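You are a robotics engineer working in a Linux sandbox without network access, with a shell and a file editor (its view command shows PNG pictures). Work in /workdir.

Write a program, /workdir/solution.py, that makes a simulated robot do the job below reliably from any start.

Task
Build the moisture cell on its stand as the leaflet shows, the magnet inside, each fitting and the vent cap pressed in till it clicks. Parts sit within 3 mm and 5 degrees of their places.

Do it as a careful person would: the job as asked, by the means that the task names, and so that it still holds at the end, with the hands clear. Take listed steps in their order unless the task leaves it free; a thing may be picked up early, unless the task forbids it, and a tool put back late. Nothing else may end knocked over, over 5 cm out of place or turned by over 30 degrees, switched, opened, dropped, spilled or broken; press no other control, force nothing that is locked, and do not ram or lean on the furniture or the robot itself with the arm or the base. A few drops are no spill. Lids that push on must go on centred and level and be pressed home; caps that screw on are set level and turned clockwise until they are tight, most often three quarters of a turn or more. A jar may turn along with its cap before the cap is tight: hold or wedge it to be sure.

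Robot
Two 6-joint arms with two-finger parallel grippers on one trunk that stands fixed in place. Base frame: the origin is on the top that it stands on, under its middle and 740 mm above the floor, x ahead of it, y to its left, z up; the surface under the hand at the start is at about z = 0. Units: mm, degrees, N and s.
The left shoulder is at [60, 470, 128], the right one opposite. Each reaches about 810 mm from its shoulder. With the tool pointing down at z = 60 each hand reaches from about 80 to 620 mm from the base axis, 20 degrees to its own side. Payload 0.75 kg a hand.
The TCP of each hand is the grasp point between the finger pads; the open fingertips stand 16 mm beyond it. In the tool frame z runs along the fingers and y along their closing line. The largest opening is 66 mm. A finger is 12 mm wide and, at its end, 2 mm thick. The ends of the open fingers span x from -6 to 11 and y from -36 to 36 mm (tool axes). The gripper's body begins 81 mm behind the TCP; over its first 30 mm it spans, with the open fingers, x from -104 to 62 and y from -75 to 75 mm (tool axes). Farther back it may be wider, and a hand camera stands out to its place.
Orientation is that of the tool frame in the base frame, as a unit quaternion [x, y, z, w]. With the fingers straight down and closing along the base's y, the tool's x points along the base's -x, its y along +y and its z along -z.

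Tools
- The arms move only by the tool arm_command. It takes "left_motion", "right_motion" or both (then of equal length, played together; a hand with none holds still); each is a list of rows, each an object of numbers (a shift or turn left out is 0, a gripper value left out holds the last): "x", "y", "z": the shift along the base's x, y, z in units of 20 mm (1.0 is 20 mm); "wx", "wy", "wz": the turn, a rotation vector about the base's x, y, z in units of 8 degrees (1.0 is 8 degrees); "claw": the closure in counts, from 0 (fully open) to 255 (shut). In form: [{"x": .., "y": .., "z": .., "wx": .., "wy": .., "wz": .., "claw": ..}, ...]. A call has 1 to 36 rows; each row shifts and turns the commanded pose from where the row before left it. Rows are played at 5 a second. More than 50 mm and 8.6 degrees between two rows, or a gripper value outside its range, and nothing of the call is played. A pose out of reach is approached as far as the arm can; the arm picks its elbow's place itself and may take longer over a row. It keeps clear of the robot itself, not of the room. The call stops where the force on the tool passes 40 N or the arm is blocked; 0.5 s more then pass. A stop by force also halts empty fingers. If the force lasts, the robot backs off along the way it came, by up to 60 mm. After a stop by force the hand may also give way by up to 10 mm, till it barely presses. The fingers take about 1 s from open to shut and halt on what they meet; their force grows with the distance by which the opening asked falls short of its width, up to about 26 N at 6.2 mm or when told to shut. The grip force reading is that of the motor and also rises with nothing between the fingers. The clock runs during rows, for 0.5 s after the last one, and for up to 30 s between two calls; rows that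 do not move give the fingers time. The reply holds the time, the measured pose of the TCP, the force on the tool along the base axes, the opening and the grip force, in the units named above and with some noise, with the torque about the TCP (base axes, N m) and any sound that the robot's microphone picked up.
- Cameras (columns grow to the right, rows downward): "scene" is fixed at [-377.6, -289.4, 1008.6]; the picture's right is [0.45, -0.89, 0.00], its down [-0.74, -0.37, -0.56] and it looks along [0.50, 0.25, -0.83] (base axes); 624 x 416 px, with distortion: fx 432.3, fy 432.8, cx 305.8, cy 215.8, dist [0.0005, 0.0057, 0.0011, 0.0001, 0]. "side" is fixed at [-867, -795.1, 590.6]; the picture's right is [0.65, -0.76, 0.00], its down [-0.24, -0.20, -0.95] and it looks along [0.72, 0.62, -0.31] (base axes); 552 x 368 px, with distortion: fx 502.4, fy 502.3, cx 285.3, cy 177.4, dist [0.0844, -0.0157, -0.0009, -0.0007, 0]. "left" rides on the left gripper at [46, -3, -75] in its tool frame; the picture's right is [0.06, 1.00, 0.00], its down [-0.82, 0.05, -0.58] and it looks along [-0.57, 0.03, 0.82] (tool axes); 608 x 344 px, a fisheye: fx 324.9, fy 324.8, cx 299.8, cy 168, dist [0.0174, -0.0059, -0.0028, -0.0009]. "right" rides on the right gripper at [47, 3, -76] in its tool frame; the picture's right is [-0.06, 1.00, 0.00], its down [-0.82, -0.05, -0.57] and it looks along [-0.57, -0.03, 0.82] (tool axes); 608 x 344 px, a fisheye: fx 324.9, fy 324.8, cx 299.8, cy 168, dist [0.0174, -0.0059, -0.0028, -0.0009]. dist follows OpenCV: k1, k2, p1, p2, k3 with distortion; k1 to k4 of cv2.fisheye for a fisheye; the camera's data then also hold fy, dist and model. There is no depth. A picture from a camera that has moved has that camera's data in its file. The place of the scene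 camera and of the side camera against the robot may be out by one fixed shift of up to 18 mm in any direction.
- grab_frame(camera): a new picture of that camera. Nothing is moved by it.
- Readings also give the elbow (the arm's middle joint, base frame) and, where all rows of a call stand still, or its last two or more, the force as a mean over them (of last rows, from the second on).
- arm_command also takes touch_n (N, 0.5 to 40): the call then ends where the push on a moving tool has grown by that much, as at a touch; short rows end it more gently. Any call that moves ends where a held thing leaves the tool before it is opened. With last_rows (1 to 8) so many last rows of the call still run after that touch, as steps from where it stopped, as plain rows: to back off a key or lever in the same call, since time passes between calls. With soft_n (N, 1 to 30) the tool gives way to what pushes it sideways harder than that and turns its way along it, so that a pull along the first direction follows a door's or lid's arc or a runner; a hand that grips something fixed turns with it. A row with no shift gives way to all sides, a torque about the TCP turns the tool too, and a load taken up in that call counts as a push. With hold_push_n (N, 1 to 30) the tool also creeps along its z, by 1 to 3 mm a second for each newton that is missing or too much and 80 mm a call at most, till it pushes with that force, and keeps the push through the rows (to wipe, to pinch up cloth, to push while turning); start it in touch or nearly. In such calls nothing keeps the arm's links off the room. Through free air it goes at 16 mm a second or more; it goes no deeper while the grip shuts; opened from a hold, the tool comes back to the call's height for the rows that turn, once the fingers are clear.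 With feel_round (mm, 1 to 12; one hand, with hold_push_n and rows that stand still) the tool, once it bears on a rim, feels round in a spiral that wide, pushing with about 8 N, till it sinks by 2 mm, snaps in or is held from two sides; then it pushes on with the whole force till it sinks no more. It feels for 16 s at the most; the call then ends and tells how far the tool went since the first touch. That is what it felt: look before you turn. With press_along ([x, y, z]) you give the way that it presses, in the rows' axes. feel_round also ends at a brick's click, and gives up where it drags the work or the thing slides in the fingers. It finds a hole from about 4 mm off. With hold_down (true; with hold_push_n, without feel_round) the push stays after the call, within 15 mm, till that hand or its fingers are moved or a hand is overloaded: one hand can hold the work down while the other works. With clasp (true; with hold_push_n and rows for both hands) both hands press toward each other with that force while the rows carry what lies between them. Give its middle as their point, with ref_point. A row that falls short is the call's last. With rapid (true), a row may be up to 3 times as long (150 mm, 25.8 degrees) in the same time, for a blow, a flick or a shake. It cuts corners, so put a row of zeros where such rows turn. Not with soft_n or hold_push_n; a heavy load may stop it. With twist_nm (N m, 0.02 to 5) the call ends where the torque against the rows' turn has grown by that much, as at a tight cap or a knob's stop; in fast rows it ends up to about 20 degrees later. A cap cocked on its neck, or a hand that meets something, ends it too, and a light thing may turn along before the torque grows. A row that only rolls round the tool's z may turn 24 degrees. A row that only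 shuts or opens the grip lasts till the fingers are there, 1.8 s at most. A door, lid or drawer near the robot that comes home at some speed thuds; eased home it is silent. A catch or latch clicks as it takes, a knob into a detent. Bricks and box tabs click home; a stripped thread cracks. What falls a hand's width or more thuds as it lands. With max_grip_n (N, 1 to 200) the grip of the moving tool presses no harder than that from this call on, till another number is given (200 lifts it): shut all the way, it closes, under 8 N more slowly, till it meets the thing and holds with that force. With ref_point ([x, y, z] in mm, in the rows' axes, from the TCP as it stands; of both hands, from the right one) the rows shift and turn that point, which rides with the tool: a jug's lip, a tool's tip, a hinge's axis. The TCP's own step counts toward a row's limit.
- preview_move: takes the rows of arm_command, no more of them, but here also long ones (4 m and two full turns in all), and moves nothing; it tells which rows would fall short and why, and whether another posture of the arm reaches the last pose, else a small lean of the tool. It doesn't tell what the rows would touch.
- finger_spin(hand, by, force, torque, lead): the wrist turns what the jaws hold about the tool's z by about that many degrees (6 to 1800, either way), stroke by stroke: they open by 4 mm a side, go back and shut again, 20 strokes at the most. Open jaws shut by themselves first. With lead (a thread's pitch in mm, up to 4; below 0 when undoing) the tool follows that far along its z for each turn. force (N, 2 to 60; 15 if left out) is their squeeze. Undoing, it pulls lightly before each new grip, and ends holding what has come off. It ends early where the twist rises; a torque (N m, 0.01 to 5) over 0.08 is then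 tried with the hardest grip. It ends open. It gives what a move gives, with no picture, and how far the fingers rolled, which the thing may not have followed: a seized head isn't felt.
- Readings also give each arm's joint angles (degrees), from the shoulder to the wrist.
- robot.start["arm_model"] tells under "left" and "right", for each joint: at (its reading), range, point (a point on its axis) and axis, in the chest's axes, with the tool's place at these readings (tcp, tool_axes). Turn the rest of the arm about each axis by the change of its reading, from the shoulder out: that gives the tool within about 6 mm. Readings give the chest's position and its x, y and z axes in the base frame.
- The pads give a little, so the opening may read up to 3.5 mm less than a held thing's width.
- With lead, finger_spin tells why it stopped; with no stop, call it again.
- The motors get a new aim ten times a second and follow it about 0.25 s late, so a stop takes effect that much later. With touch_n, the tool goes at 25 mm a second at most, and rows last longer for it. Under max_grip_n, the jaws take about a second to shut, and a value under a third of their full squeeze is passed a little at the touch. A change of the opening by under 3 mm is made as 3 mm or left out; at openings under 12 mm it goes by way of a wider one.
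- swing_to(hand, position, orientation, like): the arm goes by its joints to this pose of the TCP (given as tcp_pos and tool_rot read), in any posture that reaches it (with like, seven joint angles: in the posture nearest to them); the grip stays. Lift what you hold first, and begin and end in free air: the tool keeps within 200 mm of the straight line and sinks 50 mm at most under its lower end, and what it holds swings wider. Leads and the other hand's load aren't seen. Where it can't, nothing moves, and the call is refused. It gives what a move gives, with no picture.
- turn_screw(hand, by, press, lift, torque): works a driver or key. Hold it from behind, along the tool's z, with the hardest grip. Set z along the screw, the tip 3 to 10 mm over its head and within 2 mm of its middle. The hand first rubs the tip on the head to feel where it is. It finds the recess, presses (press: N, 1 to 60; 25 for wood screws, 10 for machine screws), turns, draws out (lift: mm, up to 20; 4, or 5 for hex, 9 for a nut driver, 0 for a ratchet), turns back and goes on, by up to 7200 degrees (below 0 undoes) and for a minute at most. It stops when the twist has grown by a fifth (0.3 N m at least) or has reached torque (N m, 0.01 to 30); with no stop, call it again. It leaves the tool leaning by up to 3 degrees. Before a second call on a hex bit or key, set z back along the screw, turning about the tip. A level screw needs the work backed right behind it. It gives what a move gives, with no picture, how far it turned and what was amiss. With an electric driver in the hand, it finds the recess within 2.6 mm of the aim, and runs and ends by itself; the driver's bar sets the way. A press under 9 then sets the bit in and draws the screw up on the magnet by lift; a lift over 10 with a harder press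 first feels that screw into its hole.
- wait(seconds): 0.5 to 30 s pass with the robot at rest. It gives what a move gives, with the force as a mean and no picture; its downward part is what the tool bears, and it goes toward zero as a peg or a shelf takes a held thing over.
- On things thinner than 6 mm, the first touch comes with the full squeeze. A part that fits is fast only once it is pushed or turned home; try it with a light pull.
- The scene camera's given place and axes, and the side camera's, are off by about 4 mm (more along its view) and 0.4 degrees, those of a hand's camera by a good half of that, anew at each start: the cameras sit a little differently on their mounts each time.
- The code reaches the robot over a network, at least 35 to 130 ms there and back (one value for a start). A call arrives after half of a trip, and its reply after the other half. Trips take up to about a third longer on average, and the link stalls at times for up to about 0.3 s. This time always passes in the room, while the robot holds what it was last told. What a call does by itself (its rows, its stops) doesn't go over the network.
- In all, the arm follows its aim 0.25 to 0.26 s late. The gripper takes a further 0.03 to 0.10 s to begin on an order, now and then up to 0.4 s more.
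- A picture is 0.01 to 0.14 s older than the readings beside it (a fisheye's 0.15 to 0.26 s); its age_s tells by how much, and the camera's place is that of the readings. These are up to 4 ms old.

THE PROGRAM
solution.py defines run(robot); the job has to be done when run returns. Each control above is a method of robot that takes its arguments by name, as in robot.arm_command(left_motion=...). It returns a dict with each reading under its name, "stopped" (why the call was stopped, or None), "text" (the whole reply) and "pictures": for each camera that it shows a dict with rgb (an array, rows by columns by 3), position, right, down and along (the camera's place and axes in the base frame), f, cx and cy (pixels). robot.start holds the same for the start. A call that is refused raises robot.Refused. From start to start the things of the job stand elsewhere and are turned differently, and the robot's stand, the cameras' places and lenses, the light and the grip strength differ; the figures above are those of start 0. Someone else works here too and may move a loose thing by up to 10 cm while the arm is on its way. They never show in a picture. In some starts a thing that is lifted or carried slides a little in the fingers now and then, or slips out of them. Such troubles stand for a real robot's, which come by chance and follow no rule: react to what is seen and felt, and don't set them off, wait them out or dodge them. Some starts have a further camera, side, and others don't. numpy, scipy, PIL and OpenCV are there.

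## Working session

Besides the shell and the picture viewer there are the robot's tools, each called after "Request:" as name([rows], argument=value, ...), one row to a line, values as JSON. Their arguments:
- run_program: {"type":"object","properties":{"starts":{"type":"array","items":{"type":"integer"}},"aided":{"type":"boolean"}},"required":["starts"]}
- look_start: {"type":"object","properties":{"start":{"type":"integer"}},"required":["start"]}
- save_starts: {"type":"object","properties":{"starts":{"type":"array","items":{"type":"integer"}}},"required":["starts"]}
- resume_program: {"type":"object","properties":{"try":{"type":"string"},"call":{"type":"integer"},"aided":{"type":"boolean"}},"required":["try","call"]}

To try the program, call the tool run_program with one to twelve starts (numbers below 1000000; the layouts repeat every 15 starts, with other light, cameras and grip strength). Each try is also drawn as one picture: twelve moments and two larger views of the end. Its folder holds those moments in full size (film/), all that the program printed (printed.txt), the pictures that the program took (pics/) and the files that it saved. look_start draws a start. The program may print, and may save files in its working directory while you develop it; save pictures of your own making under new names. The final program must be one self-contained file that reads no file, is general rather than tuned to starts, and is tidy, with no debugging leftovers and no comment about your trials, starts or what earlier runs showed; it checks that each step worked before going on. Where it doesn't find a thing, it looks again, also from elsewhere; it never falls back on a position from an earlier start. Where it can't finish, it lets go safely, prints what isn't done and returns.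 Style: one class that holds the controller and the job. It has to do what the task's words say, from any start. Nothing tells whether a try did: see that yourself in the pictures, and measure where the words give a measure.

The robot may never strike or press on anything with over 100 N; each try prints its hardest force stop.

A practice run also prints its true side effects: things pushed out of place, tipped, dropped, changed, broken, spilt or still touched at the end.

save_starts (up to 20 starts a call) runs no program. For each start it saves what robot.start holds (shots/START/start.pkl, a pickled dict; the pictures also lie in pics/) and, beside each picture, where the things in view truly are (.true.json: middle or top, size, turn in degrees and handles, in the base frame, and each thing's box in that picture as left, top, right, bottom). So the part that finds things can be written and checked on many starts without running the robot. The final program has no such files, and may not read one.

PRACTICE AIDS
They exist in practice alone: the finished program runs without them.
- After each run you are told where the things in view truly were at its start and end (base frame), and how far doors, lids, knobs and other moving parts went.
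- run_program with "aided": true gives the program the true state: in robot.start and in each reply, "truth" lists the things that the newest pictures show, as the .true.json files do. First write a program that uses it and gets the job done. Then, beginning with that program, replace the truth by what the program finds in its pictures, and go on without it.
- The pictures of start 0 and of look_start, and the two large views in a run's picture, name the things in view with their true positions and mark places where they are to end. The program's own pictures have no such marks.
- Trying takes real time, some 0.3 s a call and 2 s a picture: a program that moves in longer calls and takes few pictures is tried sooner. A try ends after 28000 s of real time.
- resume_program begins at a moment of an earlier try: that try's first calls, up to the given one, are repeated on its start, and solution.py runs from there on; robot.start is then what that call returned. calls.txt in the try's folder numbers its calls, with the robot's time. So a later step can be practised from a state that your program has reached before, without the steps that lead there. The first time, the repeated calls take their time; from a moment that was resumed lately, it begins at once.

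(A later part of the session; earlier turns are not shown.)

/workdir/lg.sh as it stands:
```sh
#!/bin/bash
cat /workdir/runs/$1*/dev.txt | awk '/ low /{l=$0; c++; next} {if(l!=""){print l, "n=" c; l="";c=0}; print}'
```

```bash
cd /workdir && cat src/h_place.py exp/dev.py exp/full.py build.py off.py fake.py
```

```text
    # ------------------------------------------------------------ putting a part in its seat

    def filled(self):
        return [name for name in FITTINGS if name in self.done]

    def look_at_cell(self, view):
        """Refines the lid's place on the vessel, and with it the fittings', from a close view."""
        seen = fit([view], cell_shape(self.filled()), self.things['lid'], (2, 2, 0.7, 0.2, 0.2, 1.5), (6, 4, 2, 2))
        say('  cell', view.n, twist_between(self.things['lid'], seen.pose), seen.match, seen.sight)
        if seen.match > 0.5 and seen.sight > 0.2:
            self.things['lid'] = seen.pose
            for name in self.filled():
                self.things[name] = self.seat_of(name)

    def carry(self, arm, name):
        """Takes the held part over its seat; gives the part's seated pose, turned as suits the arm."""
        grip = SimpleNamespace(tool=inverse(arm.grasp), width=arm.grip.width)
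        tool = self.best_tool(arm, name, self.seat_of(name), grip, (0,) if name == 'lid' else range(0, 360, 10), True)[1]
        if tool is None or not self.travel(arm, shifted(tool, UP * (self.rise_of(name) + 6))):
            return None
        return tool @ arm.grasp

    def let_go(self, arm, pose):
        """Opens the fingers a little and draws them back from the part, which stays at the pose."""
        self.open_to(arm, arm.grip.width + 8)
        self.things[arm.load], arm.load = pose, None
        self.move(arm, backed(self.where(arm), 55), 8, learn=False)

    def look_at_load(self, arm, view):
        """Measures how the held part sits in the fingers."""
        pose = self.where(arm) @ arm.grasp
        shape = cell_shape(()) if arm.load == 'lid' else PARTS[arm.load].shape
        seen = fit([view], shape, pose, (2, 2, 2, 1, 1, 1), (10, 6, 3, 2))
        say('  load', view.n, twist_between(pose, seen.pose), seen.match, seen.sight)
        if arm.load in ('vessel', 'lid') and seen.match > 0.5:
            arm.grasp = inverse(self.where(arm)) @ seen.pose

    def set_in(self, arm, name):
        """Sets the held part into its seat and lets go of it."""
        seat = self.carry(arm, name)
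        if seat is None or not self.holds(arm):
            return False
        yaw = bearing(self.seat_of(name)[:3, 0] if name == 'lid' else seat[:3, 0])
        for tip, entry, end in entries_of(name):
            for along, across in ((0, 0), (1.3, 0), (-1.3, 0), (0, 1.3), (0, -1.3), (2.6, 0), (-2.6, 0)):
                seat = upright(self.seat_of(name)[:3, 3], yaw)
                self.move(arm, shifted(seat @ inverse(arm.grasp), UP * (entry + 7)), 5)
                if not self.holds(arm):
                    return False
                view = self.look(arm)
                self.look_at_load(arm, view)
                if 'lid' in self.done:
                    self.look_at_cell(view)
                seat = upright(self.seat_of(name)[:3, 3], yaw)
                spot = apply(arm.grasp, tip)
                goal = apply(seat, tip + UP * end) + about_z(bearing(self.where(arm)[:3, 1])) @ (across, along, 0)
                self.steer(arm, spot, goal, 0.6)
                left = self.lower(arm, spot, goal, 1.5 if entry <= PLUG and name != 'magnet' else 2.5)
                if left < (entry - end) / 2:
                    break
                say('  BLOCKED', left)
            else:
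                return False
        self.let_go(arm, seat)
        return True

    def press_home(self, name):
        """Presses on a part's top with shut fingers till it clicks."""
        top = apply(self.things[name], UP * PARTS[name].body[0][2])
        best = None
        for arm in self.arms.values():
            for lean in (0, 12, 24, 36, 48):
                spot = point(PAD_X + 5 * (lean > 0), 0, 15.3)
                for heading in range(0, 360, 15):
                    tool = nudged(tool_at(top, heading, lean), np.r_[-spot, 0, 0, 0])
                    rating = self.rating(arm, [shifted(tool, UP * 18), tool], 0, [name], ['drying tube'])
                    if rating is not None:
                        rating -= lean / 6 + length(self.where(arm)[:3, 3] - top) / 40
                        if best is None or rating > best[0]:
                            best = (rating, arm, tool, spot)
        if best is None:
            return False
        _, arm, tool, spot = best
        say('press', arm.side, joints_for(arm, tool), 180 - tilt_of(tool))
        clicks = self.clicks
        self.park(self.other(arm))
        self.open_to(arm, 14 if name == 'drying tube' else 0)
        if not self.travel(arm, shifted(tool, UP * 18)):
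            return False
        self.look_at_cell(self.look(arm))
        self.move(arm, shifted(tool, UP * 6), 4)
        self.steer(arm, spot, top, 1.0)
        self.lower(arm, spot, top - UP * 4, 2)
        self.push(arm, spot, (12, 19, 26, 32, 38))
        self.move(arm, shifted(tool, UP * 18), 6, learn=False)
        return self.clicks > clicks

    # ------------------------------------------------------------ the job

    def fit_part(self, name):
        """Does one step of the leaflet; tells whether it worked."""
        self.tag = name
        for _ in range(4):
            arm = self.take(name)
            if arm is None:
                continue
            if not self.set_in(arm, name):
                return False
            if name in FITTINGS or name == 'vent cap':
                return self.press_home(name) or self.press_home(name)
            if name == 'magnet':
                del self.things[name]
            self.look(arm)
            return True
        return False

    def build(self):
        self.tag = 'cal'
        self.survey()
        checkpoint(self, 'survey')
        for name in PARTS:
            if not self.fit_part(name):
                break
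            self.done.append(name)
            checkpoint(self, name)
        else:
            for arm in self.arms.values():
                self.park(arm)
        print('not done:', [name for name in PARTS if name not in self.done])
import pickle,time
np.set_printoptions(precision=1,suppress=True,linewidth=200,floatmode='fixed',sign=' ')
DEVF=open('dev.txt','w');VIEWS=[];T0=time.time()
def say(*a): print(*[round(float(x),2) if isinstance(x,(float,np.floating)) else x for x in a],file=DEVF,flush=True)
_look=CellBuilder.look
def look(self,arm,*a,**k):
    v=_look(self,arm,*a,**k)
    d={k:x for k,x in vars(v).items() if k not in('layers','rgb','arm')};d['rgb']=v.rgb.astype(np.uint8);d['side']=arm.side;d['tool']=self.where(arm);d['opening']=arm.opening
    d['tag']=getattr(self,'tag','');d['things']=dict(self.things);d['load']=arm.load;d['grasp']=arm.grasp
    v.n=len(VIEWS);VIEWS.append(v.n);pickle.dump(d,open('views.pkl','ab'));return v
CellBuilder.look=look
def dev_cal(self,arm,views):
    r=self.dev_res[30:30+6*sum(len(a.sightings) for a in self.arms.values())].reshape(-1,6)*np.repeat((.4,.2),3)
    say('cal',arm.side,len(views),len(arm.sightings),'q',arm.offsets,'sh',arm.shift,'mt',arm.mount,'rms',(10*np.sqrt((r**2).mean(0))),'stand',self.things['stand'][:2,3],bearing(self.things['stand'][:3,0]),'fing',*self.dev_fing,'real',time.time()-T0)
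CellBuilder.dev_cal=dev_cal
def save_state(b):
    pickle.dump(dict(arms=b.arms,things=b.things),open('state.pkl','wb'))

class Counted:
    def __init__(s,r,n=0): s.r=r;s.n=n;s.start=r.start;s.Refused=r.Refused;s.truth={};s.b=None;s.seen={};s.held=set()
    def watch(s,k,rep):
        b=s.b
        for t in rep.get('truth') or []:
            n={v:k for k,v in TN.items()}.get(t['name'],t['name']);c=np.array(t['centre']);arm=next((a for a in b.arms.values() if a.load==n),None) if b else None
            if arm is not None and k=='grab_frame':
                P=b.where(arm)@arm.grasp;mid={'vessel':UP*43,'lid':point(17.5,0,13.5),'magnet':UP*0,'vent cap':UP*3.5}.get(n)
                if mid is None: mid=UP*(PARTS[n].head-PARTS[n].below)/2
                say('      T',s.n,n,'true-believed',c-apply(P,mid),'tilt',t['tilt'],'bel',tilt_of(P))
            elif arm is None and n in s.seen and length(c-s.seen[n])>3 and n not in s.held: say('      T MOVED',s.n,k,n,s.seen[n],'->',c,'tilt',t['tilt'],'yaw',t['yaw'])
            (s.held.add if arm is not None else s.held.discard)(n);s.seen[n]=c
    def __getattr__(s,k):
        def call(**kw):
            s.n+=1;rep=getattr(s.r,k)(**kw)
            if k=='grab_frame':
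                for t in rep.get('truth') or []: s.truth[t['name']]=t
            ex={a:b for a,b in rep.items() if a not in('text','pictures','truth','chest position','chest axes','taken') and not a.startswith(('left','right','time_s')) and b is not None}
            s.watch(k,rep)
            if ex: say('   call',s.n,{a:b for a,b in kw.items() if 'motion' not in a},ex)
            open('texts.txt','a').write(f'--- {s.n} {k}\n'+rep.get('text','')+'\n')
            return rep
        return call
def checkpoint(b,name):
    b.note(b.robot.wait(seconds=.5))
    pickle.dump(dict(n=b.robot.n,d={k:v for k,v in vars(b).items() if k not in('robot','views')}),open(f'ck_{name}.pkl','wb'));say('== checkpoint',name,b.robot.n,'t',b.reply['time_s'],'real',time.time()-T0)
def restore(robot,run,name):
    import glob
    c=pickle.load(open(glob.glob(f'/workdir/runs/{run}*/ck_{name}.pkl')[0],'rb'));b=CellBuilder.__new__(CellBuilder);vars(b).update(c['d']);b.robot=Counted(robot,c['n']);b.robot.b=b;b.views=[];return b
TN={'vessel':'titration vessel','lid':'cell lid','magnet':'stirring magnet','rack':'fitting holder'}
def tell(b,*names,cam='scene'):
    b.robot.truth={}
    for c in (cam,'left','right'):
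        if all(TN.get(n,n) in b.robot.truth for n in names): break
        b.robot.grab_frame(camera=c)
    for n in names:
        t=b.robot.truth.get(TN.get(n,n));say('   truth',n,t and (t['centre'],'yaw',t['yaw'],'tilt',t['tilt']))
def feel(b,a,tag=''):
    r=b.reply;say('  ',tag,'tcp',b.where(a)[:3,3],'F',np.array(r[a.side+'_ft_force']),'M',10*np.array(r[a.side+'_wrist_torque']),'op',a.opening,'grip',r[a.side+'_grasp_force'])
def pose_str(T): return f"{T[:3,3]} yaw {bearing(T[:3,0]):.1f} tilt {np.degrees(T[:2,2])}"

_play=CellBuilder.play
def play(self,arm,*a,**k):
    r=_play(self,arm,*a,**k);p=self.reply
    pickle.dump(dict(n=self.robot.n,side=arm.side,tag=getattr(self,'tag',''),aim=backward(arm,arm.aim),q=arm.joints,read=arm.read,F=p.get(arm.side+'_mean force',p[arm.side+'_ft_force']),M=p[arm.side+'_wrist_torque'],ok=r),open('plays.pkl','ab'));return r
CellBuilder.play=play
def inhand(b,a,spread=(2,2,2,3,3,3),reaches=(14,8,4,2)):
    v=b.look(a);P=b.where(a)@a.grasp;f=fit([v],PARTS[a.load].shape,P,spread,reaches)
    say('  inhand',v.n,pose_str(P),'->',pose_str(f.pose),f.match,f.sight);a.grasp=inverse(b.where(a))@f.pose;return v
def hover(b,a,name,yaws=range(0,360,10)):
    g=SimpleNamespace(**vars(a.grip));g.tool=inverse(a.grasp)
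    r,tool=b.best_tool(a,name,b.seat_of(name),g,yaws,True);seat=tool@a.grasp
    say('hover',name,r,joints_for(a,tool),b.travel(a,shifted(tool,UP*b.rise_of(name))))
    return seat
def run(robot):
    b=CellBuilder(Counted(robot));b.robot.b=b;b.build()
import sys,glob
parts=sorted(glob.glob('/workdir/src/[a-y]_*.py'))
src=''.join(open(p).read() for p in parts)
open('/workdir/core.py','w').write(src)
if len(sys.argv)>1:
    src+=''.join('\n'+open('/workdir/exp/'+a+'.py').read() for a in sys.argv[1:])
open('/workdir/solution.py','w').write(src)
compile(src,'solution.py','exec')
from core import *
import pickle,glob,json
from PIL import Image,ImageDraw
np.set_printoptions(precision=1,suppress=True,linewidth=200,floatmode='fixed',sign=' ')
def rundir(r): return sorted(glob.glob(f'/workdir/runs/{r}*'))[0]
def load(r):
    V=[];f=open(rundir(r)+'/views.pkl','rb')
    while True:
        try: d=pickle.load(f)
        except EOFError: break
        v=SimpleNamespace(**d);v.rgb=v.rgb.astype(np.float32);v.n=len(V);relayer(v);V.append(v)
    return V
def relayer(v):
    v.layers=make_view(dict(right=(1,0,0),down=(0,1,0),along=(0,0,1),position=(0,0,0),f=1,cx=0,cy=0,rgb=v.rgb)).layers
def state(r): return pickle.load(open(rundir(r)+'/state.pkl','rb'))
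def tile(v,marks=(),s=1.0,at=None,size=None,mask=False,text=''):
    im=v.rgb.copy()
    if mask: im[v.free==0]*=(1,.6,.6)
    im=cv2.resize(im.clip(0,255).astype(np.uint8),None,fx=s,fy=s,interpolation=cv2.INTER_CUBIC)
    for shape,pose in marks:
        for q in (drawn(v,shape,pose)[1] if callable(shape) else project(v,apply(pose,shape))): cv2.circle(im,tuple(np.rint((q+.5)*s-.5).astype(int).tolist()),1 if s>=2 else 0,(255,0,255),-1)
    if at is not None: im=cv2.getRectSubPix(im,(int(size*s),)*2,tuple(map(float,project(v,at)*s)))
    if v.fisheye: im=im[::-1,::-1]
    im=Image.fromarray(np.ascontiguousarray(im));ImageDraw.Draw(im).text((2,2),f'{v.n} {v.tag} {text}',fill=(255,128,0));return im
def mont(T,c=3,out='/workdir/v/m.png'):
    w=max(i.width for i in T);h=max(i.height for i in T);c=min(c,len(T))
    M=Image.new('RGB',(w*c,h*((len(T)+c-1)//c)))
    for k,i in enumerate(T): M.paste(i,(k%c*w,k//c*h))
    M.save(out)
def truth(s):
    seen={}
    for f in sorted(glob.glob(f'/workdir/shots/{s%15}/pics/*.true.json')):
        for t in json.load(open(f))['things']: seen[t['name']]=t
    return seen

def shapefit(groups,make,p0,sp,reaches=(6,4,3,2,2),contrast=10):
    """groups: list of (views,pose,spread); make(p)->shape. Fits p and the poses."""
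    p0=np.array(p0,float);n=len(p0);x=np.r_[p0,np.zeros(6*len(groups))]
    S=np.r_[sp,np.ravel([np.maximum(g[2],1e-3) for g in groups])];x0=x.copy()
    for reach in reaches:
        obs=[]
        for k,(vs,P,_) in enumerate(groups):
            pose=nudged(P,x[n+6*k:n+6*k+6])
            for v in vs:
                rows,pix,nor=drawn(v,make(x[:n]),pose);t=trace(v,make(x[:n]),pose,reach,contrast)
                idx=[np.argmin(np.linalg.norm(rows[:,:3]-q,axis=1)) for q in t.points]
                obs.append((k,v,np.array(idx,int),t))
        def res(x,per=False):
            o=[]
            for k,v,idx,t in obs:
                pose=nudged(groups[k][1],x[n+6*k:n+6*k+6]);rows=make(x[:n])(apply(inverse(pose),v.pose[:3,3]))
                o.append(((project(v,apply(pose,rows[idx,:3]))-t.pixels)*t.normals).sum(1)/.5)
            return o if per else np.concatenate(o+[(x-x0)/S])
        x=least_squares(res,x,loss='cauchy',f_scale=reach/2,max_nfev=8).x
    r=res(x,True)
    print('match',[f'{v.n}:{(abs(a)<1.6).sum()}/{t.visible}' for a,(k,v,i,t) in zip(r,obs)])
    return x[:n],[nudged(g[1],x[n+6*k:n+6*k+6]) for k,g in enumerate(groups)]
if __name__=='__main__':
    import sys,argparse
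    p=argparse.ArgumentParser();p.add_argument('run');p.add_argument('idx',nargs='*',type=int);p.add_argument('-c',type=int,default=3);p.add_argument('-s',type=float,default=.85);p.add_argument('-t');p.add_argument('-m',action='store_true')
    a=p.parse_args();V=load(a.run)
    V=[V[i] for i in a.idx] if a.idx else [v for v in V if not a.t or any(t in v.tag for t in a.t.split(','))]
    mont([tile(v,s=a.s,mask=a.m) for v in V],a.c)
"kinematic stand-in for smoke tests: python3 fake.py START"
import pickle,sys,runpy,os,copy
import numpy as np
from core import *
class Fake:
    class Refused(Exception): pass
    def __init__(s,n):
        s.start=pickle.load(open(f'/workdir/shots/{n}/start.pkl','rb'));s.r=copy.copy(s.start);s.n=0
        s.a={h:make_arm(h,s.start) for h in('left','right')}
        s.T={h:frame(s.start[h+'_tcp_pos'],Rotation.from_quat(s.start[h+'_tool_rot']).as_matrix()) for h in s.a}
    def arm_command(s,**k):
        s.n+=1
        for h in s.a:
            for r in k.get(h+'_motion',[]):
                g=lambda *n:np.array([r.get(x,0) for x in n])
                s.T[h]=frame(s.T[h][:3,3]+20*g('x','y','z'),turn(8*g('wx','wy','wz'))@s.T[h][:3,:3])
                if 'claw' in r: s.r[h+'_opening']=66*(1-r['claw']/255)
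                s.r['time_s']+=.2
            q=backward(s.a[h],s.T[h])*s.a[h].signs
            s.r[h+'_tcp_pos']=s.T[h][:3,3];s.r[h+'_tool_rot']=Rotation.from_matrix(s.T[h][:3,:3]).as_quat();s.r[h+'_joint angles']=np.insert(q,2,0)
        s.r['text']='';return dict(s.r)
    def grab_frame(s,camera):
        p=dict(s.start['pictures'][camera])
        if camera in s.a:
            C=s.T[camera]@CAMERA_IN_TOOL[camera];p.update(position=C[:3,3],right=C[:3,0],down=C[:3,1],along=C[:3,2])
        return {'pictures':{camera:p}}
if __name__=='__main__':
    os.chdir('/tmp');f=Fake(int(sys.argv[1]));runpy.run_path('/workdir/solution.py')['run'](f);print('calls',f.n)
```

```bash
cd /workdir && for s in 3 5; do echo "=========== $s"; ./lg.sh 021_start$s | grep -v "push \| low \|true-believed" | cut -c1-220; done
```

```text
=========== 3
cal left 9 9 q [ 0.0 -0.1  0.3 -2.6  1.2 -1.3] sh [-0.0  0.0  1.7] mt [ 1.5 -0.2 -2.5 -0.0  0.1  0.0] rms [ 2.8  2.4  2.8  1.5  1.4  1.1] stand [143.2  -4.7] -0.66 fing [ 0.9  0.5 -0.5] 0.82 real 34.71
cal right 9 9 q [ 0.8 -0.3 -0.0 -0.1 -1.6  0.3] sh [-0.4 -2.6  0.2] mt [-1.5  1.1 -0.9  0.1  0.2  0.2] rms [ 2.3  3.1  5.2  1.5  1.9  1.1] stand [153.2  -0.3] 0.49 fing [ 0.6 -1.0 -0.9] 0.87 real 80.1
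rack [(np.float64(0.8), [185.0, -287.0, -0.0]), (np.float64(0.8), [184.0, -286.0, -0.0]), (np.float64(-0.5), [186.0, -284.0, 0.0])]
leaflet [(np.float64(1.1), [343.0, 284.0, -0.0]), (np.float64(1.1), [341.0, 274.0, -0.0]), (np.float64(0.8), [336.0, 255.0, -0.0])]
vessel [(np.float64(4.5), [212.0, 139.0, 0.0]), (np.float64(-5.2), [16.0, -26.0, 0.0]), (np.float64(-5.4), [12.0, 8.0, -0.0])]
lid [(np.float64(2.4), [81.0, 279.0, -0.0])]
magnet [(np.float64(5.8), [140.0, -134.0, 4.0]), (np.float64(0.3), [305.0, 104.0, 16.0]), (np.float64(0.1), [312.0, 116.0, 4.0])]
vent cap [(np.float64(1.0), [93.0, 210.0, 8.0]), (np.float64(0.5), [258.0, -378.0, 8.0]), (np.float64(-3.7), [-89.0, 93.0, 8.0])]
== checkpoint survey 57 t 128.4 real 146.07
plan vessel left 60.79 [-72.8   6.7 108.2   2.6  63.7   4.1] lean 0.0 5.7
  again vessel [-0.3  0.4  0.3] match 0.11 sight 0.69 view 27
  search vessel [(np.float64(0.4), [212.0, 139.0, 0.0])]
  search vessel [(np.float64(0.7), [212.0, 139.0, 0.0])]
plan vessel left 60.7 [-72.7   5.7 109.5   2.6  63.4  12.8] lean 0.0 5.7
  again vessel [-0.2  0.3  0.0] match 0.25 sight 0.63 view 30
  grip miss [ 0.4 -0.4 -0.2  0.2  0.0  0.2] moved [ 0.1  0.3  0.2 -0.1  0.1 -0.0] op 4.0
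  load 31 [ 0.1 -0.3 -0.3  0.2  0.4 -0.0] 0.64 0.52
== checkpoint vessel 88 t 183.9 real 195.98
plan magnet right 46.44 [  75.5   12.2  118.0    0.1   51.6   47.9] lean 0.0 8
  again magnet [ 1.1  1.2  0.0] match 0.33 sight 1.0 view 33
  grip miss [-0.4  0.3 -2.2 -0.3 -0.3  0.0] moved [-0.1  0.1 -0.1 -0.0  0.1  0.0] op 7.2
  load 34 [-0.2 -0.5  0.4 -0.0 -0.0 -0.0] 0.78 0.3
== checkpoint magnet 122 t 244.0 real 247.79
plan lid left 47.66 [-84.8  -4.2 135.2   2.6  47.7  88.3] lean 0.0 24
  again lid [-0.4  1.5  0.2] match 0.81 sight 0.74 view 36
  grip miss [-0.1 -0.4  0.7  0.0  0.1  0.1] moved [-0.3  1.0 -0.6  0.0 -0.0  0.0] op 22.7
  load 37 [ 0.2  0.3  0.1 -0.1  0.1  0.1] 0.99 0.69
  load 38 [-0.1  0.2 -0.1 -0.1  0.0 -0.1] 0.99 0.7
== checkpoint lid 164 t 311.2 real 307.18
plan septum stopper right 51.43 [ 59.6 -15.0 128.6   0.1  68.3 149.9] lean 0.0 16.0
  again septum stopper [ 1.5  0.4  0.0] match 0.98 sight 1.0 view 40
  grip miss [-0.5  0.2  0.4 -0.2  0.1 -0.1] moved [ 0.1 -0.7  0.8  0.1 -0.1 -0.2] op 14.4
  load 41 [ 0.9  0.3  1.7 -0.1  0.5  0.0] 0.57 0.44
  cell 41 [-0.4 -0.4  1.0 -0.0 -0.0  0.2] 0.89 0.55
press right [ 78.0  26.3  59.4   0.1  96.2   3.5] 0.0
  cell 42 [-1.2 -0.4  0.0  0.0  0.0  0.2] 0.83 0.69
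   call 201 {} {'heard': 'snap'}
== checkpoint septum stopper 204 t 385.7 real 371.03
plan dosing tip right 46.09 [ 22.8 -36.2 143.5  15.8  74.3 -91.5] lean 15.0 16.0
  again dosing tip [ 1.3  2.6  0.0] match 0.94 sight 1.0 view 43
  grip miss [-0.0  0.2  0.0  0.0  0.1 -0.1] moved [-0.4  0.3  0.6 -0.3 -0.2  0.1] op 14.4
  load 44 [ 2.9  0.7  3.2  0.5 -0.6 -0.0] 0.43 0.58
  cell 44 [ 0.2 -1.5 -0.0  0.0 -0.0  0.3] 0.9 0.13
  load 45 [ 1.9  0.2  2.0  0.5 -1.0 -0.0] 0.61 0.6
  cell 45 [ 0.3 -1.3  0.2 -0.0 -0.0  0.5] 0.79 0.53
  BLOCKED 5.06
  load 46 [ 1.9  0.4  2.1  0.3 -1.0 -0.0] 0.48 0.6
  cell 46 [ 0.2 -0.0 -0.0 -0.1 -0.1  0.2] 0.76 0.53
  BLOCKED 5.86
  load 47 [ 1.9  0.6  2.4  0.4 -1.0  0.0] 0.64 0.54
  cell 47 [-0.0  0.1  0.1 -0.1 -0.1  0.0] 0.81 0.54
press right [  80.1   29.5   51.4    0.1  101.0   35.6] 0.0
  cell 48 [-0.1  0.6 -0.4  0.0  0.0  0.0] 0.77 0.81
   call 285 {} {'heard': 'snap'}
== checkpoint dosing tip 288 t 506.0 real 487.01
plan drain tip right 47.52 [ 61.4 -12.5 125.7  -6.9  82.1 153.7] lean 15.0 16.0
  again drain tip [ 0.8  1.1  0.1] match 0.79 sight 1.0 view 49
  grip miss [-0.3  0.1  0.1 -0.1  0.3  0.1] moved [-0.3 -0.5 -0.0  0.1 -0.1 -0.0] op 14.4
  load 50 [-0.9  0.6  2.0  0.4  0.6 -0.0] 0.65 0.6
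  cell 50 [-0.4  0.3  0.2 -0.0 -0.0 -0.3] 0.63 0.85
  load 51 [-1.7  0.5  2.0  0.3  0.8 -0.0] 0.72 0.62
  cell 51 [ 0.1 -0.7 -0.1  0.0  0.0  0.3] 0.51 0.6
press right [ 79.8  21.4  64.4   0.1  96.1 -24.7] 0.0
  cell 52 [-0.0 -0.2  0.0 -0.0 -0.0  0.2] 0.71 0.66
   call 335 {} {'heard': 'snap'}
== checkpoint drain tip 338 t 591.0 real 543.15
plan platinum electrode right 54.17 [ 64.6 -19.5 128.4  -1.5  58.1   5.6] lean 15.0 16.0
  again platinum electrode [ 0.7  2.7  0.1] match 0.9 sight 1.0 view 53
  grip miss [-0.2  0.1 -0.2  0.1 -0.1 -0.1] moved [ 0.3  0.4  0.2 -0.1  0.0  0.3] op 14.4
  load 54 [ 1.3 -1.2  3.1  0.2 -0.1 -0.0] 0.78 0.71
  cell 54 [-0.1  0.6  0.0 -0.0  0.0 -0.0] 0.5 0.09
  load 55 [ 0.9 -0.8  3.0  0.1 -0.1 -0.0] 0.81 0.71
  cell 55 [ 0.0  0.6  0.1  0.0  0.0 -0.0] 0.74 0.57
  BLOCKED 7.5
  load 56 [ 0.6 -0.6  2.2  0.0 -0.3  0.0] 0.62 0.71
  cell 56 [-0.1 -0.0  0.1  0.0  0.1  0.0] 0.76 0.66
press right [77.0 21.7 61.0 -0.5 87.2  2.4] 12.0
  cell 57 [-0.5 -0.2  0.1 -0.0 -0.0 -0.3] 0.53 0.42
   call 407 {} {'heard': 'snap'}
== checkpoint platinum electrode 410 t 692.9 real 613.31
plan drying tube right 60.68 [ 48.9 -41.6 136.5   0.2  72.0  -0.8] lean 15.0 22.0
  again drying tube [ 1.0 -1.0  0.0] match 0.71 sight 0.39 view 58
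  grip miss [ 0.2  0.6 -0.3 -0.1  0.1  0.2] moved [ 0.0  0.5  0.2  0.4 -0.1 -0.2] op 20.9
  load 59 [-0.9  0.6  2.8 -0.1 -0.0  0.0] 0.61 0.48
  cell 59 [ 0.1  0.5  0.0 -0.0 -0.0 -0.2] 0.6 0.84
press right [  75.8   26.1   47.2    0.1  108.6    1.3] 0.0
  cell 60 [ 0.3  1.6  0.1 -0.0  0.0 -1.2] 0.65 0.81
   call 454 {} {'heard': 'snap'}
== checkpoint drying tube 457 t 762.6 real 665.76
plan vent cap left 54.54 [-84.7 -10.4 145.9   4.3  28.3  -3.2] lean 15.0 24
  again vent cap [ 1.5 -6.7 -0.0] match 0.0 sight 1.0 view 61
  search vent cap []
  search vent cap []
  search vent cap []
  search vent cap []
  search vent cap [(np.float64(0.2), [158.0, -264.0, 8.0]), (np.float64(-0.1), [218.0, -256.0, 8.0]), (np.float64(-0.2), [280.0, -246.0, 8.0])]
plan vent cap left 54.54 [-84.7 -10.4 145.9   4.3  28.3  -3.2] lean 15.0 24
  again vent cap [ 0.8 -8.0 -0.0] match 0.0 sight 1.0 view 67
  search vent cap []
  search vent cap []
  search vent cap []
  search vent cap []
  search vent cap [(np.float64(0.2), [220.0, -276.0, 8.0])]
plan vent cap left 54.54 [-84.7 -10.4 145.9   4.3  28.3  -3.2] lean 15.0 24
  again vent cap [ 1.7 -7.8 -0.0] match 0.0 sight 1.0 view 73
  search vent cap []
  search vent cap []
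  search vent cap []
  search vent cap []
  search vent cap []
plan vent cap left 54.54 [-84.7 -10.4 145.9   4.3  28.3  -3.2] lean 15.0 24
  again vent cap [ 2.7 -7.6 -0.0] match 0.0 sight 1.0 view 79
  search vent cap []
  search vent cap []
  search vent cap []
  search vent cap []
  search vent cap []
=========== 5
cal left 9 9 q [-0.0 -0.1 -0.8 -0.5  0.1 -0.9] sh [-0.0 -0.0 -3.4] mt [-0.1  1.7  0.0 -0.4  0.1  0.1] rms [ 3.6  4.9  8.1  2.2  3.4  1.6] stand [ 157.1   97.6] 0.57 fing [ 0.5  1.6 -1.0] 0.68 real 33.55
cal right 9 9 q [ 1.9  0.2 -0.5 -3.9 -1.1 -1.3] sh [-0.3 -1.1 -0.9] mt [-0.6  1.8 -6.9  0.2  0.3  0.2] rms [ 3.3  4.3  7.5  2.0  3.3  1.4] stand [ 154.7   98.1] 0.11 fing [ 0.2 -1.9 -0.9] 0.87 real 80.46
rack [(np.float64(1.7), [231.0, -130.0, -0.0]), (np.float64(1.2), [232.0, -130.0, 0.0]), (np.float64(1.2), [232.0, -130.0, 0.0])]
leaflet [(np.float64(1.3), [405.0, 303.0, 0.0]), (np.float64(0.7), [406.0, 306.0, -0.0]), (np.float64(-0.2), [412.0, 398.0, -0.0])]
vessel [(np.float64(1.5), [19.0, 295.0, 0.0]), (np.float64(-4.3), [8.0, -9.0, 0.0])]
lid [(np.float64(1.2), [249.0, 284.0, 0.0]), (np.float64(1.0), [245.0, 282.0, -0.0]), (np.float64(0.8), [247.0, 282.0, -0.0])]
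magnet [(np.float64(-0.2), [159.0, -314.0, 16.0]), (np.float64(-0.7), [165.0, -332.0, 4.0]), (np.float64(-0.9), [-25.0, 427.0, 4.0])]
vent cap [(np.float64(1.6), [38.0, -228.0, 8.0]), (np.float64(1.6), [38.0, -229.0, 8.0]), (np.float64(1.2), [34.0, -231.0, 8.0])]
== checkpoint survey 57 t 125.5 real 147.47
plan vessel left 60.94 [-115.4  -29.5  144.2    0.5   66.1    2.5] lean 0.0 5.7
  again vessel [ 2.9  1.2  0.1] match 0.59 sight 0.55 view 27
  grip miss [ 0.0  0.3 -0.8 -0.1 -0.3 -0.3] moved [ 0.1 -0.2 -0.0  0.3 -0.1  0.0] op 4.9
  load 28 [ 0.1  0.5 -0.5  0.2  0.1  0.0] 0.68 0.44
== checkpoint vessel 88 t 174.0 real 188.07
plan magnet right 54.47 [ 42.9 -19.3 152.4  20.2  48.5 -95.6] lean 12.0 8
  again magnet [  5.5 -12.3  -0.0] match 0.47 sight 1.0 view 30
  grip miss [ 0.6  0.0  0.3  0.2  0.2 -0.5] moved [ 0.0  0.5  0.2 -0.2 -0.1  0.0] op 0.0
plan magnet right 53.69 [ 38.7 -20.2 153.1  20.0  49.6 -99.8] lean 12.0 8
  again magnet [ 5.7 -5.9 -0.0] match 0.93 sight 1.0 view 31
  grip miss [-0.2  0.1  0.3  0.1  0.0 -0.1] moved [ 0.2 -1.0 -0.6  0.4  0.1  0.2] op 0.0
plan magnet right 54.12 [  36.0  -20.1  153.0   19.8   50.1 -102.2] lean 12.0 8
  again magnet [ 0.6 -0.3 -0.0] match 0.93 sight 1.0 view 32
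  grip miss [ 0.1 -0.4 -0.6 -0.0  0.2 -0.6] moved [-0.2  0.0 -0.3  0.0  0.0  0.0] op 0.0
plan magnet right 54.39 [ 33.9 -19.6 153.0  19.8  50.2  75.4] lean 12.0 8
  again magnet [-3.2  4.8 -0.0] match 0.87 sight 1.0 view 33
  grip miss [-0.2 -0.7  0.2 -0.0 -0.3 -0.2] moved [-0.3 -1.3  0.2  0.4 -0.0 -0.1] op 0.0
```

```bash
cd /workdir && for s in 4 6; do echo "=========== $s"; ./lg.sh 021_start$s | cut -c1-220; tail -5 runs/021_start$s/printed.txt; done;  for s in 8 9; do echo "=========== $s"; ./lg.sh 021_start$s | grep -v "push " | cut -c1-220; done
```

```text
=========== 4
cal left 9 9 q [ 0.0  0.1  0.6 -0.0 -3.2  1.3] sh [ 0.0 -0.0  2.0] mt [-1.0 -0.3 -2.3 -0.3  0.1  0.1] rms [  6.3  12.1  10.5   1.2   2.5   1.1] stand [ 163.6 -102.8] 0.44 fing [ 0.5  0.9 -1.5] 0.91 real 36.72
cal right 9 9 q [ 0.0  0.3 -0.7  0.3 -0.4  0.5] sh [ 0.1 -2.6 -1.0] mt [-2.0  2.3 -7.3  0.3 -0.2 -0.1] rms [ 5.4  8.7  8.5  1.4  3.0  1.4] stand [ 158.8 -100.9] -0.04 fing [ 1.0 -0.5 -0.2] 0.93 real 82.78
rack [(np.float64(1.4), [262.0, -342.0, 0.0]), (np.float64(1.3), [262.0, -343.0, 0.0]), (np.float64(-0.3), [263.0, -346.0, 0.0])]
leaflet []
    ~~~~~~~~~~~^^
  File "solution.py", line 1185, in survey
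    self.put(name, found[0][1])
                   ~~~~~^^^
IndexError: list index out of range
=========== 6
cal left 9 9 q [ 0.0 -0.4  0.2 -2.5  0.5  1.1] sh [-0.0 -0.0 -0.1] mt [ 2.4  0.6 -2.0  0.3 -0.1 -0.1] rms [ 1.8  1.6  3.5  1.1  1.8  1.3] stand [145.9  -4.8] -0.51 fing [ 0.8  0.6 -0.1] 0.81 real 32.48
cal right 9 9 q [ 1.1 -0.1 -0.2 -2.0 -0.3 -1.1] sh [-9.1 -2.0 -3.1] mt [ 0.9  0.0  0.8 -0.0  0.0 -0.0] rms [ 6.7  2.6  8.5  1.3  2.1  1.6] stand [146.6  -4.2] -0.39 fing [ 1.8  1.7 -2.3] 0.71 real 76.15
rack [(np.float64(0.8), [267.0, -206.0, 0.0]), (np.float64(0.6), [267.0, -206.0, -1.0]), (np.float64(0.5), [267.0, -206.0, -0.0])]
leaflet []
    ~~~~~~~~~~~^^
  File "solution.py", line 1185, in survey
    self.put(name, found[0][1])
                   ~~~~~^^^
IndexError: list index out of range
=========== 8
cal left 9 9 q [ 0.0  0.0 -0.0  1.6 -0.1 -2.2] sh [ 0.0  0.0 -0.7] mt [-0.9  1.1 -0.0  0.0  0.1  0.1] rms [ 2.3  3.2  4.4  1.4  3.5  1.2] stand [ 157.2  101.0] 0.57 fing [ 0.6  1.2  0.0] 0.82 real 32.04
cal right 9 9 q [ 0.9  0.0 -0.0  1.4 -1.6 -2.1] sh [11.2 -1.8 -0.4] mt [ 2.2  2.9  2.8 -0.0 -0.1 -0.1] rms [ 2.8  3.1  3.7  1.5  2.8  1.3] stand [ 158.1  102.7] 0.95 fing [ 1.6  1.7 -2.3] 0.94 real 76.56
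rack [(np.float64(0.9), [205.0, -197.0, 0.0]), (np.float64(0.3), [204.0, -201.0, -0.0]), (np.float64(0.3), [204.0, -201.0, -0.0])]
leaflet [(np.float64(0.1), [279.0, 276.0, 0.0])]
vessel [(np.float64(3.6), [132.0, 318.0, 0.0]), (np.float64(-4.4), [15.0, -6.0, 0.0]), (np.float64(-4.8), [35.0, -47.0, 0.0])]
lid [(np.float64(2.6), [6.0, 185.0, -0.0]), (np.float64(1.2), [5.0, 185.0, 0.0])]
magnet [(np.float64(1.9), [240.0, -0.0, 4.0]), (np.float64(1.7), [271.0, 437.0, 4.0]), (np.float64(-0.5), [201.0, -447.0, 16.0])]
vent cap [(np.float64(7.1), [129.0, -20.0, 8.0]), (np.float64(7.0), [129.0, -20.0, 8.0]), (np.float64(7.0), [129.0, -19.0, 8.0])]
== checkpoint survey 57 t 126.2 real 135.21
plan vessel left 60.88 [-77.9 -30.6 144.7  -1.6  66.0  -3.5] lean 0.0 5.7
  again vessel [ 1.8 -1.3  0.1] match 0.0 sight 0.69 view 27
  search vessel [(np.float64(0.4), [133.0, 317.0, 0.0])]
  search vessel [(np.float64(0.8), [133.0, 317.0, 0.0])]
plan vessel left 60.91 [-77.7 -30.9 144.9  -1.6  66.2   0.3] lean 0.0 5.7
  again vessel [ 0.3 -0.3  0.2] match 0.37 sight 0.63 view 30
  grip miss [-0.2 -0.4  0.1 -0.1 -0.0  0.3] moved [ 0.4 -0.1  0.3 -0.0  0.2  0.0] op 5.0
      T 77 vessel true-believed [-3.7 -3.1  0.5] tilt 1 bel 0.09
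  load 31 [ 0.6  0.2  2.2  0.1 -0.6 -0.0] 0.61 0.45
       low [ -4.9 -20.5  13.7] [-0.7 -2.6 11.3] n=11
== checkpoint vessel 97 t 191.4 real 197.28
plan magnet left 51.56 [-69.2  37.5  74.6  -1.6  68.1  -9.9] lean 0.0 8
  again magnet [-0.2  0.0  0.0] match 0.5 sight 1.0 view 33
  grip miss [-0.4  0.6  0.5 -0.0  0.1 -0.0] moved [-1.3 -0.0  0.0  0.2 -0.4 -0.1] op 7.3
      T 114 magnet true-believed [-3.0 -0.1 -0.2] tilt 0 bel 0.15
  load 34 [ 2.5 -0.1 -0.5  0.0  0.0  0.0] 0.56 0.3
       low [ 16.6   7.1 -10.5] [ 0.7 -1.9  1.4] n=8
== checkpoint magnet 128 t 240.9 real 235.29
plan lid left 51.1 [-96.1  10.1 116.0  -1.6  54.1  69.4] lean 0.0 24
  again lid [-0.5  0.2  0.2] match 0.87 sight 0.73 view 36
  grip miss [ 0.3 -0.1  0.7  0.1  0.3  0.4] moved [-0.3 -0.4  0.3  0.2  0.0 -0.0] op 22.4
      T 145 lid true-believed [-3.8 -2.1 -0.1] tilt 1 bel 0.62
  load 37 [-0.1  0.7  0.6 -0.1 -0.2  0.1] 0.99 0.68
       low [-1.2 -5.0  3.0] [ 2.2 -3.8  1.0] n=8
      T 155 lid true-believed [-3.4 -3.0 -1.4] tilt 0 bel 0.16
  load 38 [ 0.0 -0.2 -0.2 -0.0 -0.0  0.1] 0.99 0.68
       low [ 6.0 -4.5  6.4] [ 2.4 -2.3 12.3] n=12
== checkpoint lid 171 t 306.4 real 293.37
plan septum stopper right 44.08 [ 57.0  -5.6 119.9  11.0  56.8 -47.1] lean 15.0 16.0
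  again septum stopper [ 0.7  1.3  0.0] match 1.0 sight 1.0 view 40
  grip miss [-0.8  0.3  0.2 -0.0  0.0  0.1] moved [-0.5 -1.4  0.4  0.2 -0.1 -0.0] op 14.5
      T 184 septum stopper true-believed [-2.3 -3.1 -0.2] tilt 0 bel 0.06
  load 41 [ 0.9  0.1  0.7  0.1 -0.4 -0.0] 0.48 0.56
  cell 41 [-1.1 -0.7  0.9  0.0  0.0  0.0] 0.83 0.61
       low [ 1.4 -5.2  0.6] [  1.7  12.4   2.9] n=5
press right [79.2 30.0 55.5  2.8 72.4 -8.4] 24.0
      T MOVED 193 arm_command septum stopper [ 154.0   99.0  165.0] -> [ 154.0  106.0  191.0] tilt 9 yaw 45.0
  cell 42 [-0.5  1.2  0.3  0.0  0.0 -1.1] 0.93 0.65
      T MOVED 195 arm_command septum stopper [ 154.0  106.0  191.0] -> [ 155.0  103.0  182.0] tilt 10 yaw 45.0
      T MOVED 196 arm_command septum stopper [ 155.0  103.0  182.0] -> [ 155.0  102.0  179.0] tilt 10 yaw 45.0
       low [ 1.7 -0.2 34.7] [ 1.0  9.1  4.1] n=6
      T MOVED 204 arm_command septum stopper [ 154.0  100.0  174.0] -> [ 155.0   98.0  171.0] tilt 36 yaw 37.0
      T MOVED 207 arm_command septum stopper [ 155.0   95.0  169.0] -> [ 156.0  101.0  175.0] tilt 40 yaw 35.0
      T MOVED 208 arm_command septum stopper [ 156.0  101.0  175.0] -> [ 153.0  104.0  202.0] tilt 41 yaw 35.0
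press right [79.2 30.0 55.5  2.8 72.4 -8.4] 24.0
  cell 43 [ 0.7 -0.5 -0.0 -0.0  0.0 -0.2] 0.96 0.68
      T MOVED 212 arm_command septum stopper [ 153.0  105.0  202.0] -> [ 154.0  104.0  191.0] tilt 41 yaw 35.0
       low [   3.6    9.1  102.6] [ 2.3  8.7  2.1] n=2
      T MOVED 216 arm_command septum stopper [ 155.0  106.0  191.0] -> [ 155.0  105.0  187.0] tilt 41 yaw 35.0
       low [  3.6   3.4  59.4] [ 1.1  9.9  2.2] n=1
      T MOVED 217 arm_command septum stopper [ 155.0  105.0  187.0] -> [ 155.0  104.0  183.0] tilt 41 yaw 35.0
       low [ 4.3  0.9 -5.4] [ 0.6  4.4  1.0] n=4
      T MOVED 221 arm_command septum stopper [ 155.0  105.0  181.0] -> [ 154.0  103.0  175.0] tilt 41 yaw 35.0
      T MOVED 224 arm_command septum stopper [ 154.0  101.0  174.0] -> [ 154.0   98.0  169.0] tilt 74 yaw 13.0
      T MOVED 226 arm_command septum stopper [ 154.0   97.0  169.0] -> [ 156.0  104.0  175.0] tilt 77 yaw 11.0
      T MOVED 227 arm_command septum stopper [ 156.0  104.0  175.0] -> [ 155.0  106.0  207.0] tilt 77 yaw 11.0
=========== 9
cal left 9 9 q [ 0.0 -0.2 -0.4 -3.3  0.3 -2.4] sh [ 0.0  0.0 -0.4] mt [-1.7  0.7 -3.8 -0.2 -0.2 -0.1] rms [ 2.9  2.4  4.5  1.6  1.7  0.8] stand [ 148.3   92.3] -0.65 fing [ 0.6  0.5  1.1] 0.91 real 33.39
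cal right 9 9 q [ 0.7 -0.0  0.0 -0.7  0.2 -0.2] sh [ 8.1 -7.0  0.3] mt [ 0.3 -0.2 -0.8  0.0 -0.0 -0.1] rms [ 77.0  32.5  20.7   4.3   6.7   1.5] stand [ 148.3   92.4] -0.65 fing [-0.7 -1.9  2.7] 0.74 real 81.57
rack [(np.float64(-1.4), [272.0, -211.0, -0.0]), (np.float64(-1.4), [279.0, -205.0, -0.0]), (np.float64(-1.4), [279.0, -205.0, -0.0])]
leaflet [(np.float64(0.6), [303.0, 341.0, -0.0]), (np.float64(0.0), [305.0, 314.0, 0.0]), (np.float64(-0.6), [298.0, 397.0, -0.0])]
vessel [(np.float64(-0.2), [182.0, 231.0, 0.0]), (np.float64(-2.3), [194.0, 236.0, 0.0]), (np.float64(-3.2), [192.0, 231.0, -0.0])]
lid [(np.float64(-1.7), [-0.0, 263.0, -0.0]), (np.float64(-1.8), [-1.0, 264.0, -0.0]), (np.float64(-2.0), [6.0, 276.0, 0.0])]
magnet [(np.float64(1.0), [181.0, -98.0, 4.0]), (np.float64(0.9), [182.0, -100.0, 4.0]), (np.float64(-0.5), [180.0, -87.0, 16.0])]
vent cap [(np.float64(0.4), [-8.0, -171.0, 8.0]), (np.float64(0.3), [-8.0, -173.0, 8.0]), (np.float64(0.3), [-8.0, -173.0, 8.0])]
== checkpoint survey 57 t 131.1 real 144.66
plan vessel left 60.79 [-71.2  -9.7 128.1   3.3  61.9  -3.6] lean 0.0 5.7
  again vessel [ 1.0  0.1  0.1] match 0.0 sight 0.68 view 27
  search vessel [(np.float64(0.4), [182.0, 231.0, 0.0])]
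  search vessel [(np.float64(0.7), [182.0, 231.0, 0.0])]
plan vessel left 60.82 [-71.2 -10.0 128.4   3.3  61.9  -0.8] lean 0.0 5.7
  again vessel [ 0.1  0.7  0.2] match 0.45 sight 0.68 view 30
  grip miss [ 0.3  0.8 -0.1  0.1  0.2 -0.5] moved [-0.4  0.4 -0.2 -0.1 -0.1  0.2] op 4.9
      T 77 vessel true-believed [ 7.0  7.6  0.6] tilt 1 bel 0.23
  load 31 [ 0.1  0.8  1.4 -0.1 -0.3 -0.0] 0.63 0.47
       low [ -8.4 -14.6   1.7] [-0.1 -1.4  6.1] n=10
== checkpoint vessel 95 t 190.1 real 197.45
plan magnet left 51.93 [-78.4  44.6  62.8   4.8  61.0  -4.2] lean 12.0 8
  again magnet [-0.1  1.9  0.0] match 0.7 sight 1.0 view 33
  grip miss [-0.8  0.9 -0.4  0.1 -0.2 -0.3] moved [-0.3 -0.6 -0.4  0.1  0.2  0.5] op 7.1
      T 115 magnet true-believed [ 5.7  8.4 -1.1] tilt 0 bel 0.28
  load 34 [ 1.7  0.3 -0.8  0.0  0.0  0.0] 0.62 0.27
       low [-1.5 -4.1  2.8] [ 0.7 -1.4  2.2] n=7
== checkpoint magnet 130 t 241.4 real 237.52
plan lid left 59.77 [-100.3   -1.7  132.6    3.3   49.5   70.8] lean 0.0 24
  again lid [-0.5  1.3  0.1] match 0.92 sight 0.73 view 36
  grip miss [-0.1  0.4 -0.4 -0.0  0.1 -0.1] moved [ 0.8 -0.2  0.7 -0.1  0.1 -0.0] op 22.6
      T 141 lid true-believed [ 7.0  7.0  0.0] tilt 0 bel 0.74
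  load 37 [ 0.1 -0.5  0.4 -0.1  0.3 -0.0] 0.98 0.69
       low [  1.5   1.6 -14.4] [ 2.0 -4.0  1.4] n=9
      T 158 lid true-believed [ 6.2  8.0 -0.3] tilt 0 bel 0.21
  load 38 [ 0.0 -0.2  0.1 -0.1  0.0 -0.0] 1.0 0.68
       low [-6.1  0.4  3.6] [ 0.9 -1.6  2.3] n=7
== checkpoint lid 170 t 299.9 real 290.15
plan septum stopper right 46.59 [ 58.3  13.8  95.2  -5.7  84.5 156.0] lean 15.0 16.0
  again septum stopper [ 7.9  8.7 -0.0] match 0.73 sight 1.0 view 40
  grip miss [-0.1 -0.9 -0.5  0.2 -0.3  0.0] moved [-1.1  3.0  1.1 -0.2  0.1  0.2] op 14.5
      T 184 septum stopper true-believed [-1.9  5.4 -1.6] tilt 2 bel 0.22
  load 41 [-0.7 -2.5  0.6  0.1  0.5 -0.0] 0.38 0.5
  cell 41 [ 0.5  1.6  0.0 -0.0  0.0 -0.6] 0.05 0.73
       low [ -0.7  -3.1 104.2] [  2.2  10.8   4.2] n=7
  BLOCKED 10.42
      T 194 septum stopper true-believed [-2.3  4.8 -0.9] tilt 2 bel 0.12
  load 42 [-0.8 -2.1  0.3 -0.1  0.5 -0.0] 0.38 0.5
  cell 42 [ 0.2  1.8  0.1 -0.0  0.0 -0.2] 0.05 0.76
       low [ -3.0   1.9 104.5] [  2.5  11.9   5.5] n=9
  BLOCKED 10.45
      T 210 septum stopper true-believed [-2.4  5.6 -1.1] tilt 2 bel 0.04
  load 43 [-0.5 -2.1  0.3 -0.1  0.5  0.0] 0.38 0.5
  cell 43 [ 0.1  0.9  0.1 -0.0  0.0  0.2] 0.05 0.72
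       low [   1.7    5.3  103.3] [  2.1  10.6   5.7] n=9
  BLOCKED 10.33
      T 222 septum stopper true-believed [-2.7  4.6 -1.3] tilt 2 bel 0.32
  load 44 [-1.0 -2.2  0.3 -0.1  0.5 -0.0] 0.46 0.5
  cell 44 [-0.5  1.2  0.2  0.0 -0.0 -0.1] 0.04 0.76
       low [   1.1   10.3  106.0] [  2.2  10.7   4.2] n=8
  BLOCKED 10.6
      T 234 septum stopper true-believed [-2.9  4.7 -1.6] tilt 2 bel 0.42
  load 45 [-0.7 -2.2  0.3 -0.1  0.5 -0.0] 0.42 0.5
  cell 45 [-0.4  1.3  0.1 -0.0  0.0 -0.0] 0.05 0.75
       low [ -2.4   7.8 102.8] [  1.3  10.2   5.4] n=9
  BLOCKED 10.28
      T 251 septum stopper true-believed [-2.9  5.3 -1.5] tilt 2 bel 0.15
  load 46 [-0.7 -2.1  0.4 -0.0  0.5 -0.0] 0.46 0.5
  cell 46 [-0.1  1.1  0.2  0.0 -0.0 -0.1] 0.05 0.75
       low [   4.1    1.0  101.3] [  1.4  10.4   5.5] n=9
  BLOCKED 10.13
      T 268 septum stopper true-believed [-2.5  4.8 -1.9] tilt 2 bel 0.1
  load 47 [-0.9 -2.2  0.1 -0.1  0.5 -0.0] 0.42 0.5
  cell 47 [-0.5  1.1  0.1 -0.0 -0.0 -0.3] 0.05 0.76
       low [ -3.4   2.9 104.4] [ 0.9  5.9  2.6] n=9
  BLOCKED 10.44
```

```bash
cd /workdir && grep -A22 -e "^--- 19[0-4] " runs/021_start8/texts.txt | grep -v "^left\|chest" | cut -c1-200 | head -90; python3 off.py 021_start8 40 41 42 43 -c 2 -s 1.2
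```

```text
--- 190 arm_command
time_s: 345.1
right_tcp_pos: [159.7, 97.2, 187.0]
right_tool_rot: [-0.619, 0.777, 0.064, 0.091]
right_ft_force: [1.7, 12.4, 2.9]
right_wrist_torque: [-0.08, 0.0, -0.02]
right_opening: 14.2
right_grasp_force: 32.6
right_joint angles: [80.6, 40.1, 0.0, 37.8, -1.6, 89.4, 3.3]
right_elbow: [98.9, -234.0, 318.9]
right joints allow a turn about the tool's z of: [170.0, -170.0]
--- 191 arm_command
time_s: 347.2
right_tcp_pos: [159.9, 96.5, 187.1]
right_tool_rot: [-0.619, 0.777, 0.062, 0.09]
right_ft_force: [-2.1, -8.2, -3.0]
right_mean force: [-1.01, -6.75, -2.54]
right_wrist_torque: [0.07, 0.0, 0.05]
right_opening: 24.4
right_grasp_force: 0.0
right_joint angles: [80.6, 40.1, 0.0, 37.8, -1.7, 89.7, 3.3]
right_elbow: [98.9, -234.0, 318.9]
right joints allow a turn about the tool's z of: [170.0, -170.0]
--- 192 arm_command
time_s: 349.2
right_tcp_pos: [159.6, 96.7, 187.2]
right_tool_rot: [-0.619, 0.777, 0.063, 0.091]
right_ft_force: [-0.5, -1.7, -0.2]
right_mean force: [-0.48, -3.7, -0.63]
right_wrist_torque: [-0.05, -0.05, 0.0]
right_opening: 14.2
right_grasp_force: 33.1
right_joint angles: [80.6, 40.1, 0.0, 37.8, -1.6, 89.7, 3.3]
right_elbow: [98.9, -234.0, 318.9]
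right joints allow a turn about the tool's z of: [170.0, -170.0]
--- 193 arm_command
time_s: 351.1
right_tcp_pos: [158.6, 100.4, 211.2]
right_tool_rot: [-0.679, 0.71, 0.129, 0.136]
right_ft_force: [1.3, 10.6, 3.4]
right_mean force: [1.76, 10.56, 2.55]
right_wrist_torque: [-0.07, 0.0, -0.04]
right_opening: 14.2
right_grasp_force: 32.5
right_joint angles: [79.2, 32.0, 0.0, 49.2, 3.1, 77.5, -8.4]
right_elbow: [99.1, -264.0, 351.1]
right joints allow a turn about the tool's z of: [180.0, -160.0]
--- 194 grab_frame
taken
--- 195 arm_command
time_s: 353.1
right_tcp_pos: [159.4, 97.7, 202.5]
right_tool_rot: [-0.679, 0.71, 0.129, 0.138]
right_ft_force: [1.7, 10.2, 2.9]
right_wrist_torque: [-0.07, 0.04, 0.05]
right_opening: 14.2
right_grasp_force: 33.4
right_joint angles: [79.1, 30.7, 0.0, 53.1, 3.0, 74.6, -8.7]
right_elbow: [99.0, -268.9, 355.9]
right joints allow a turn about the tool's z of: [180.0, -160.0]
```

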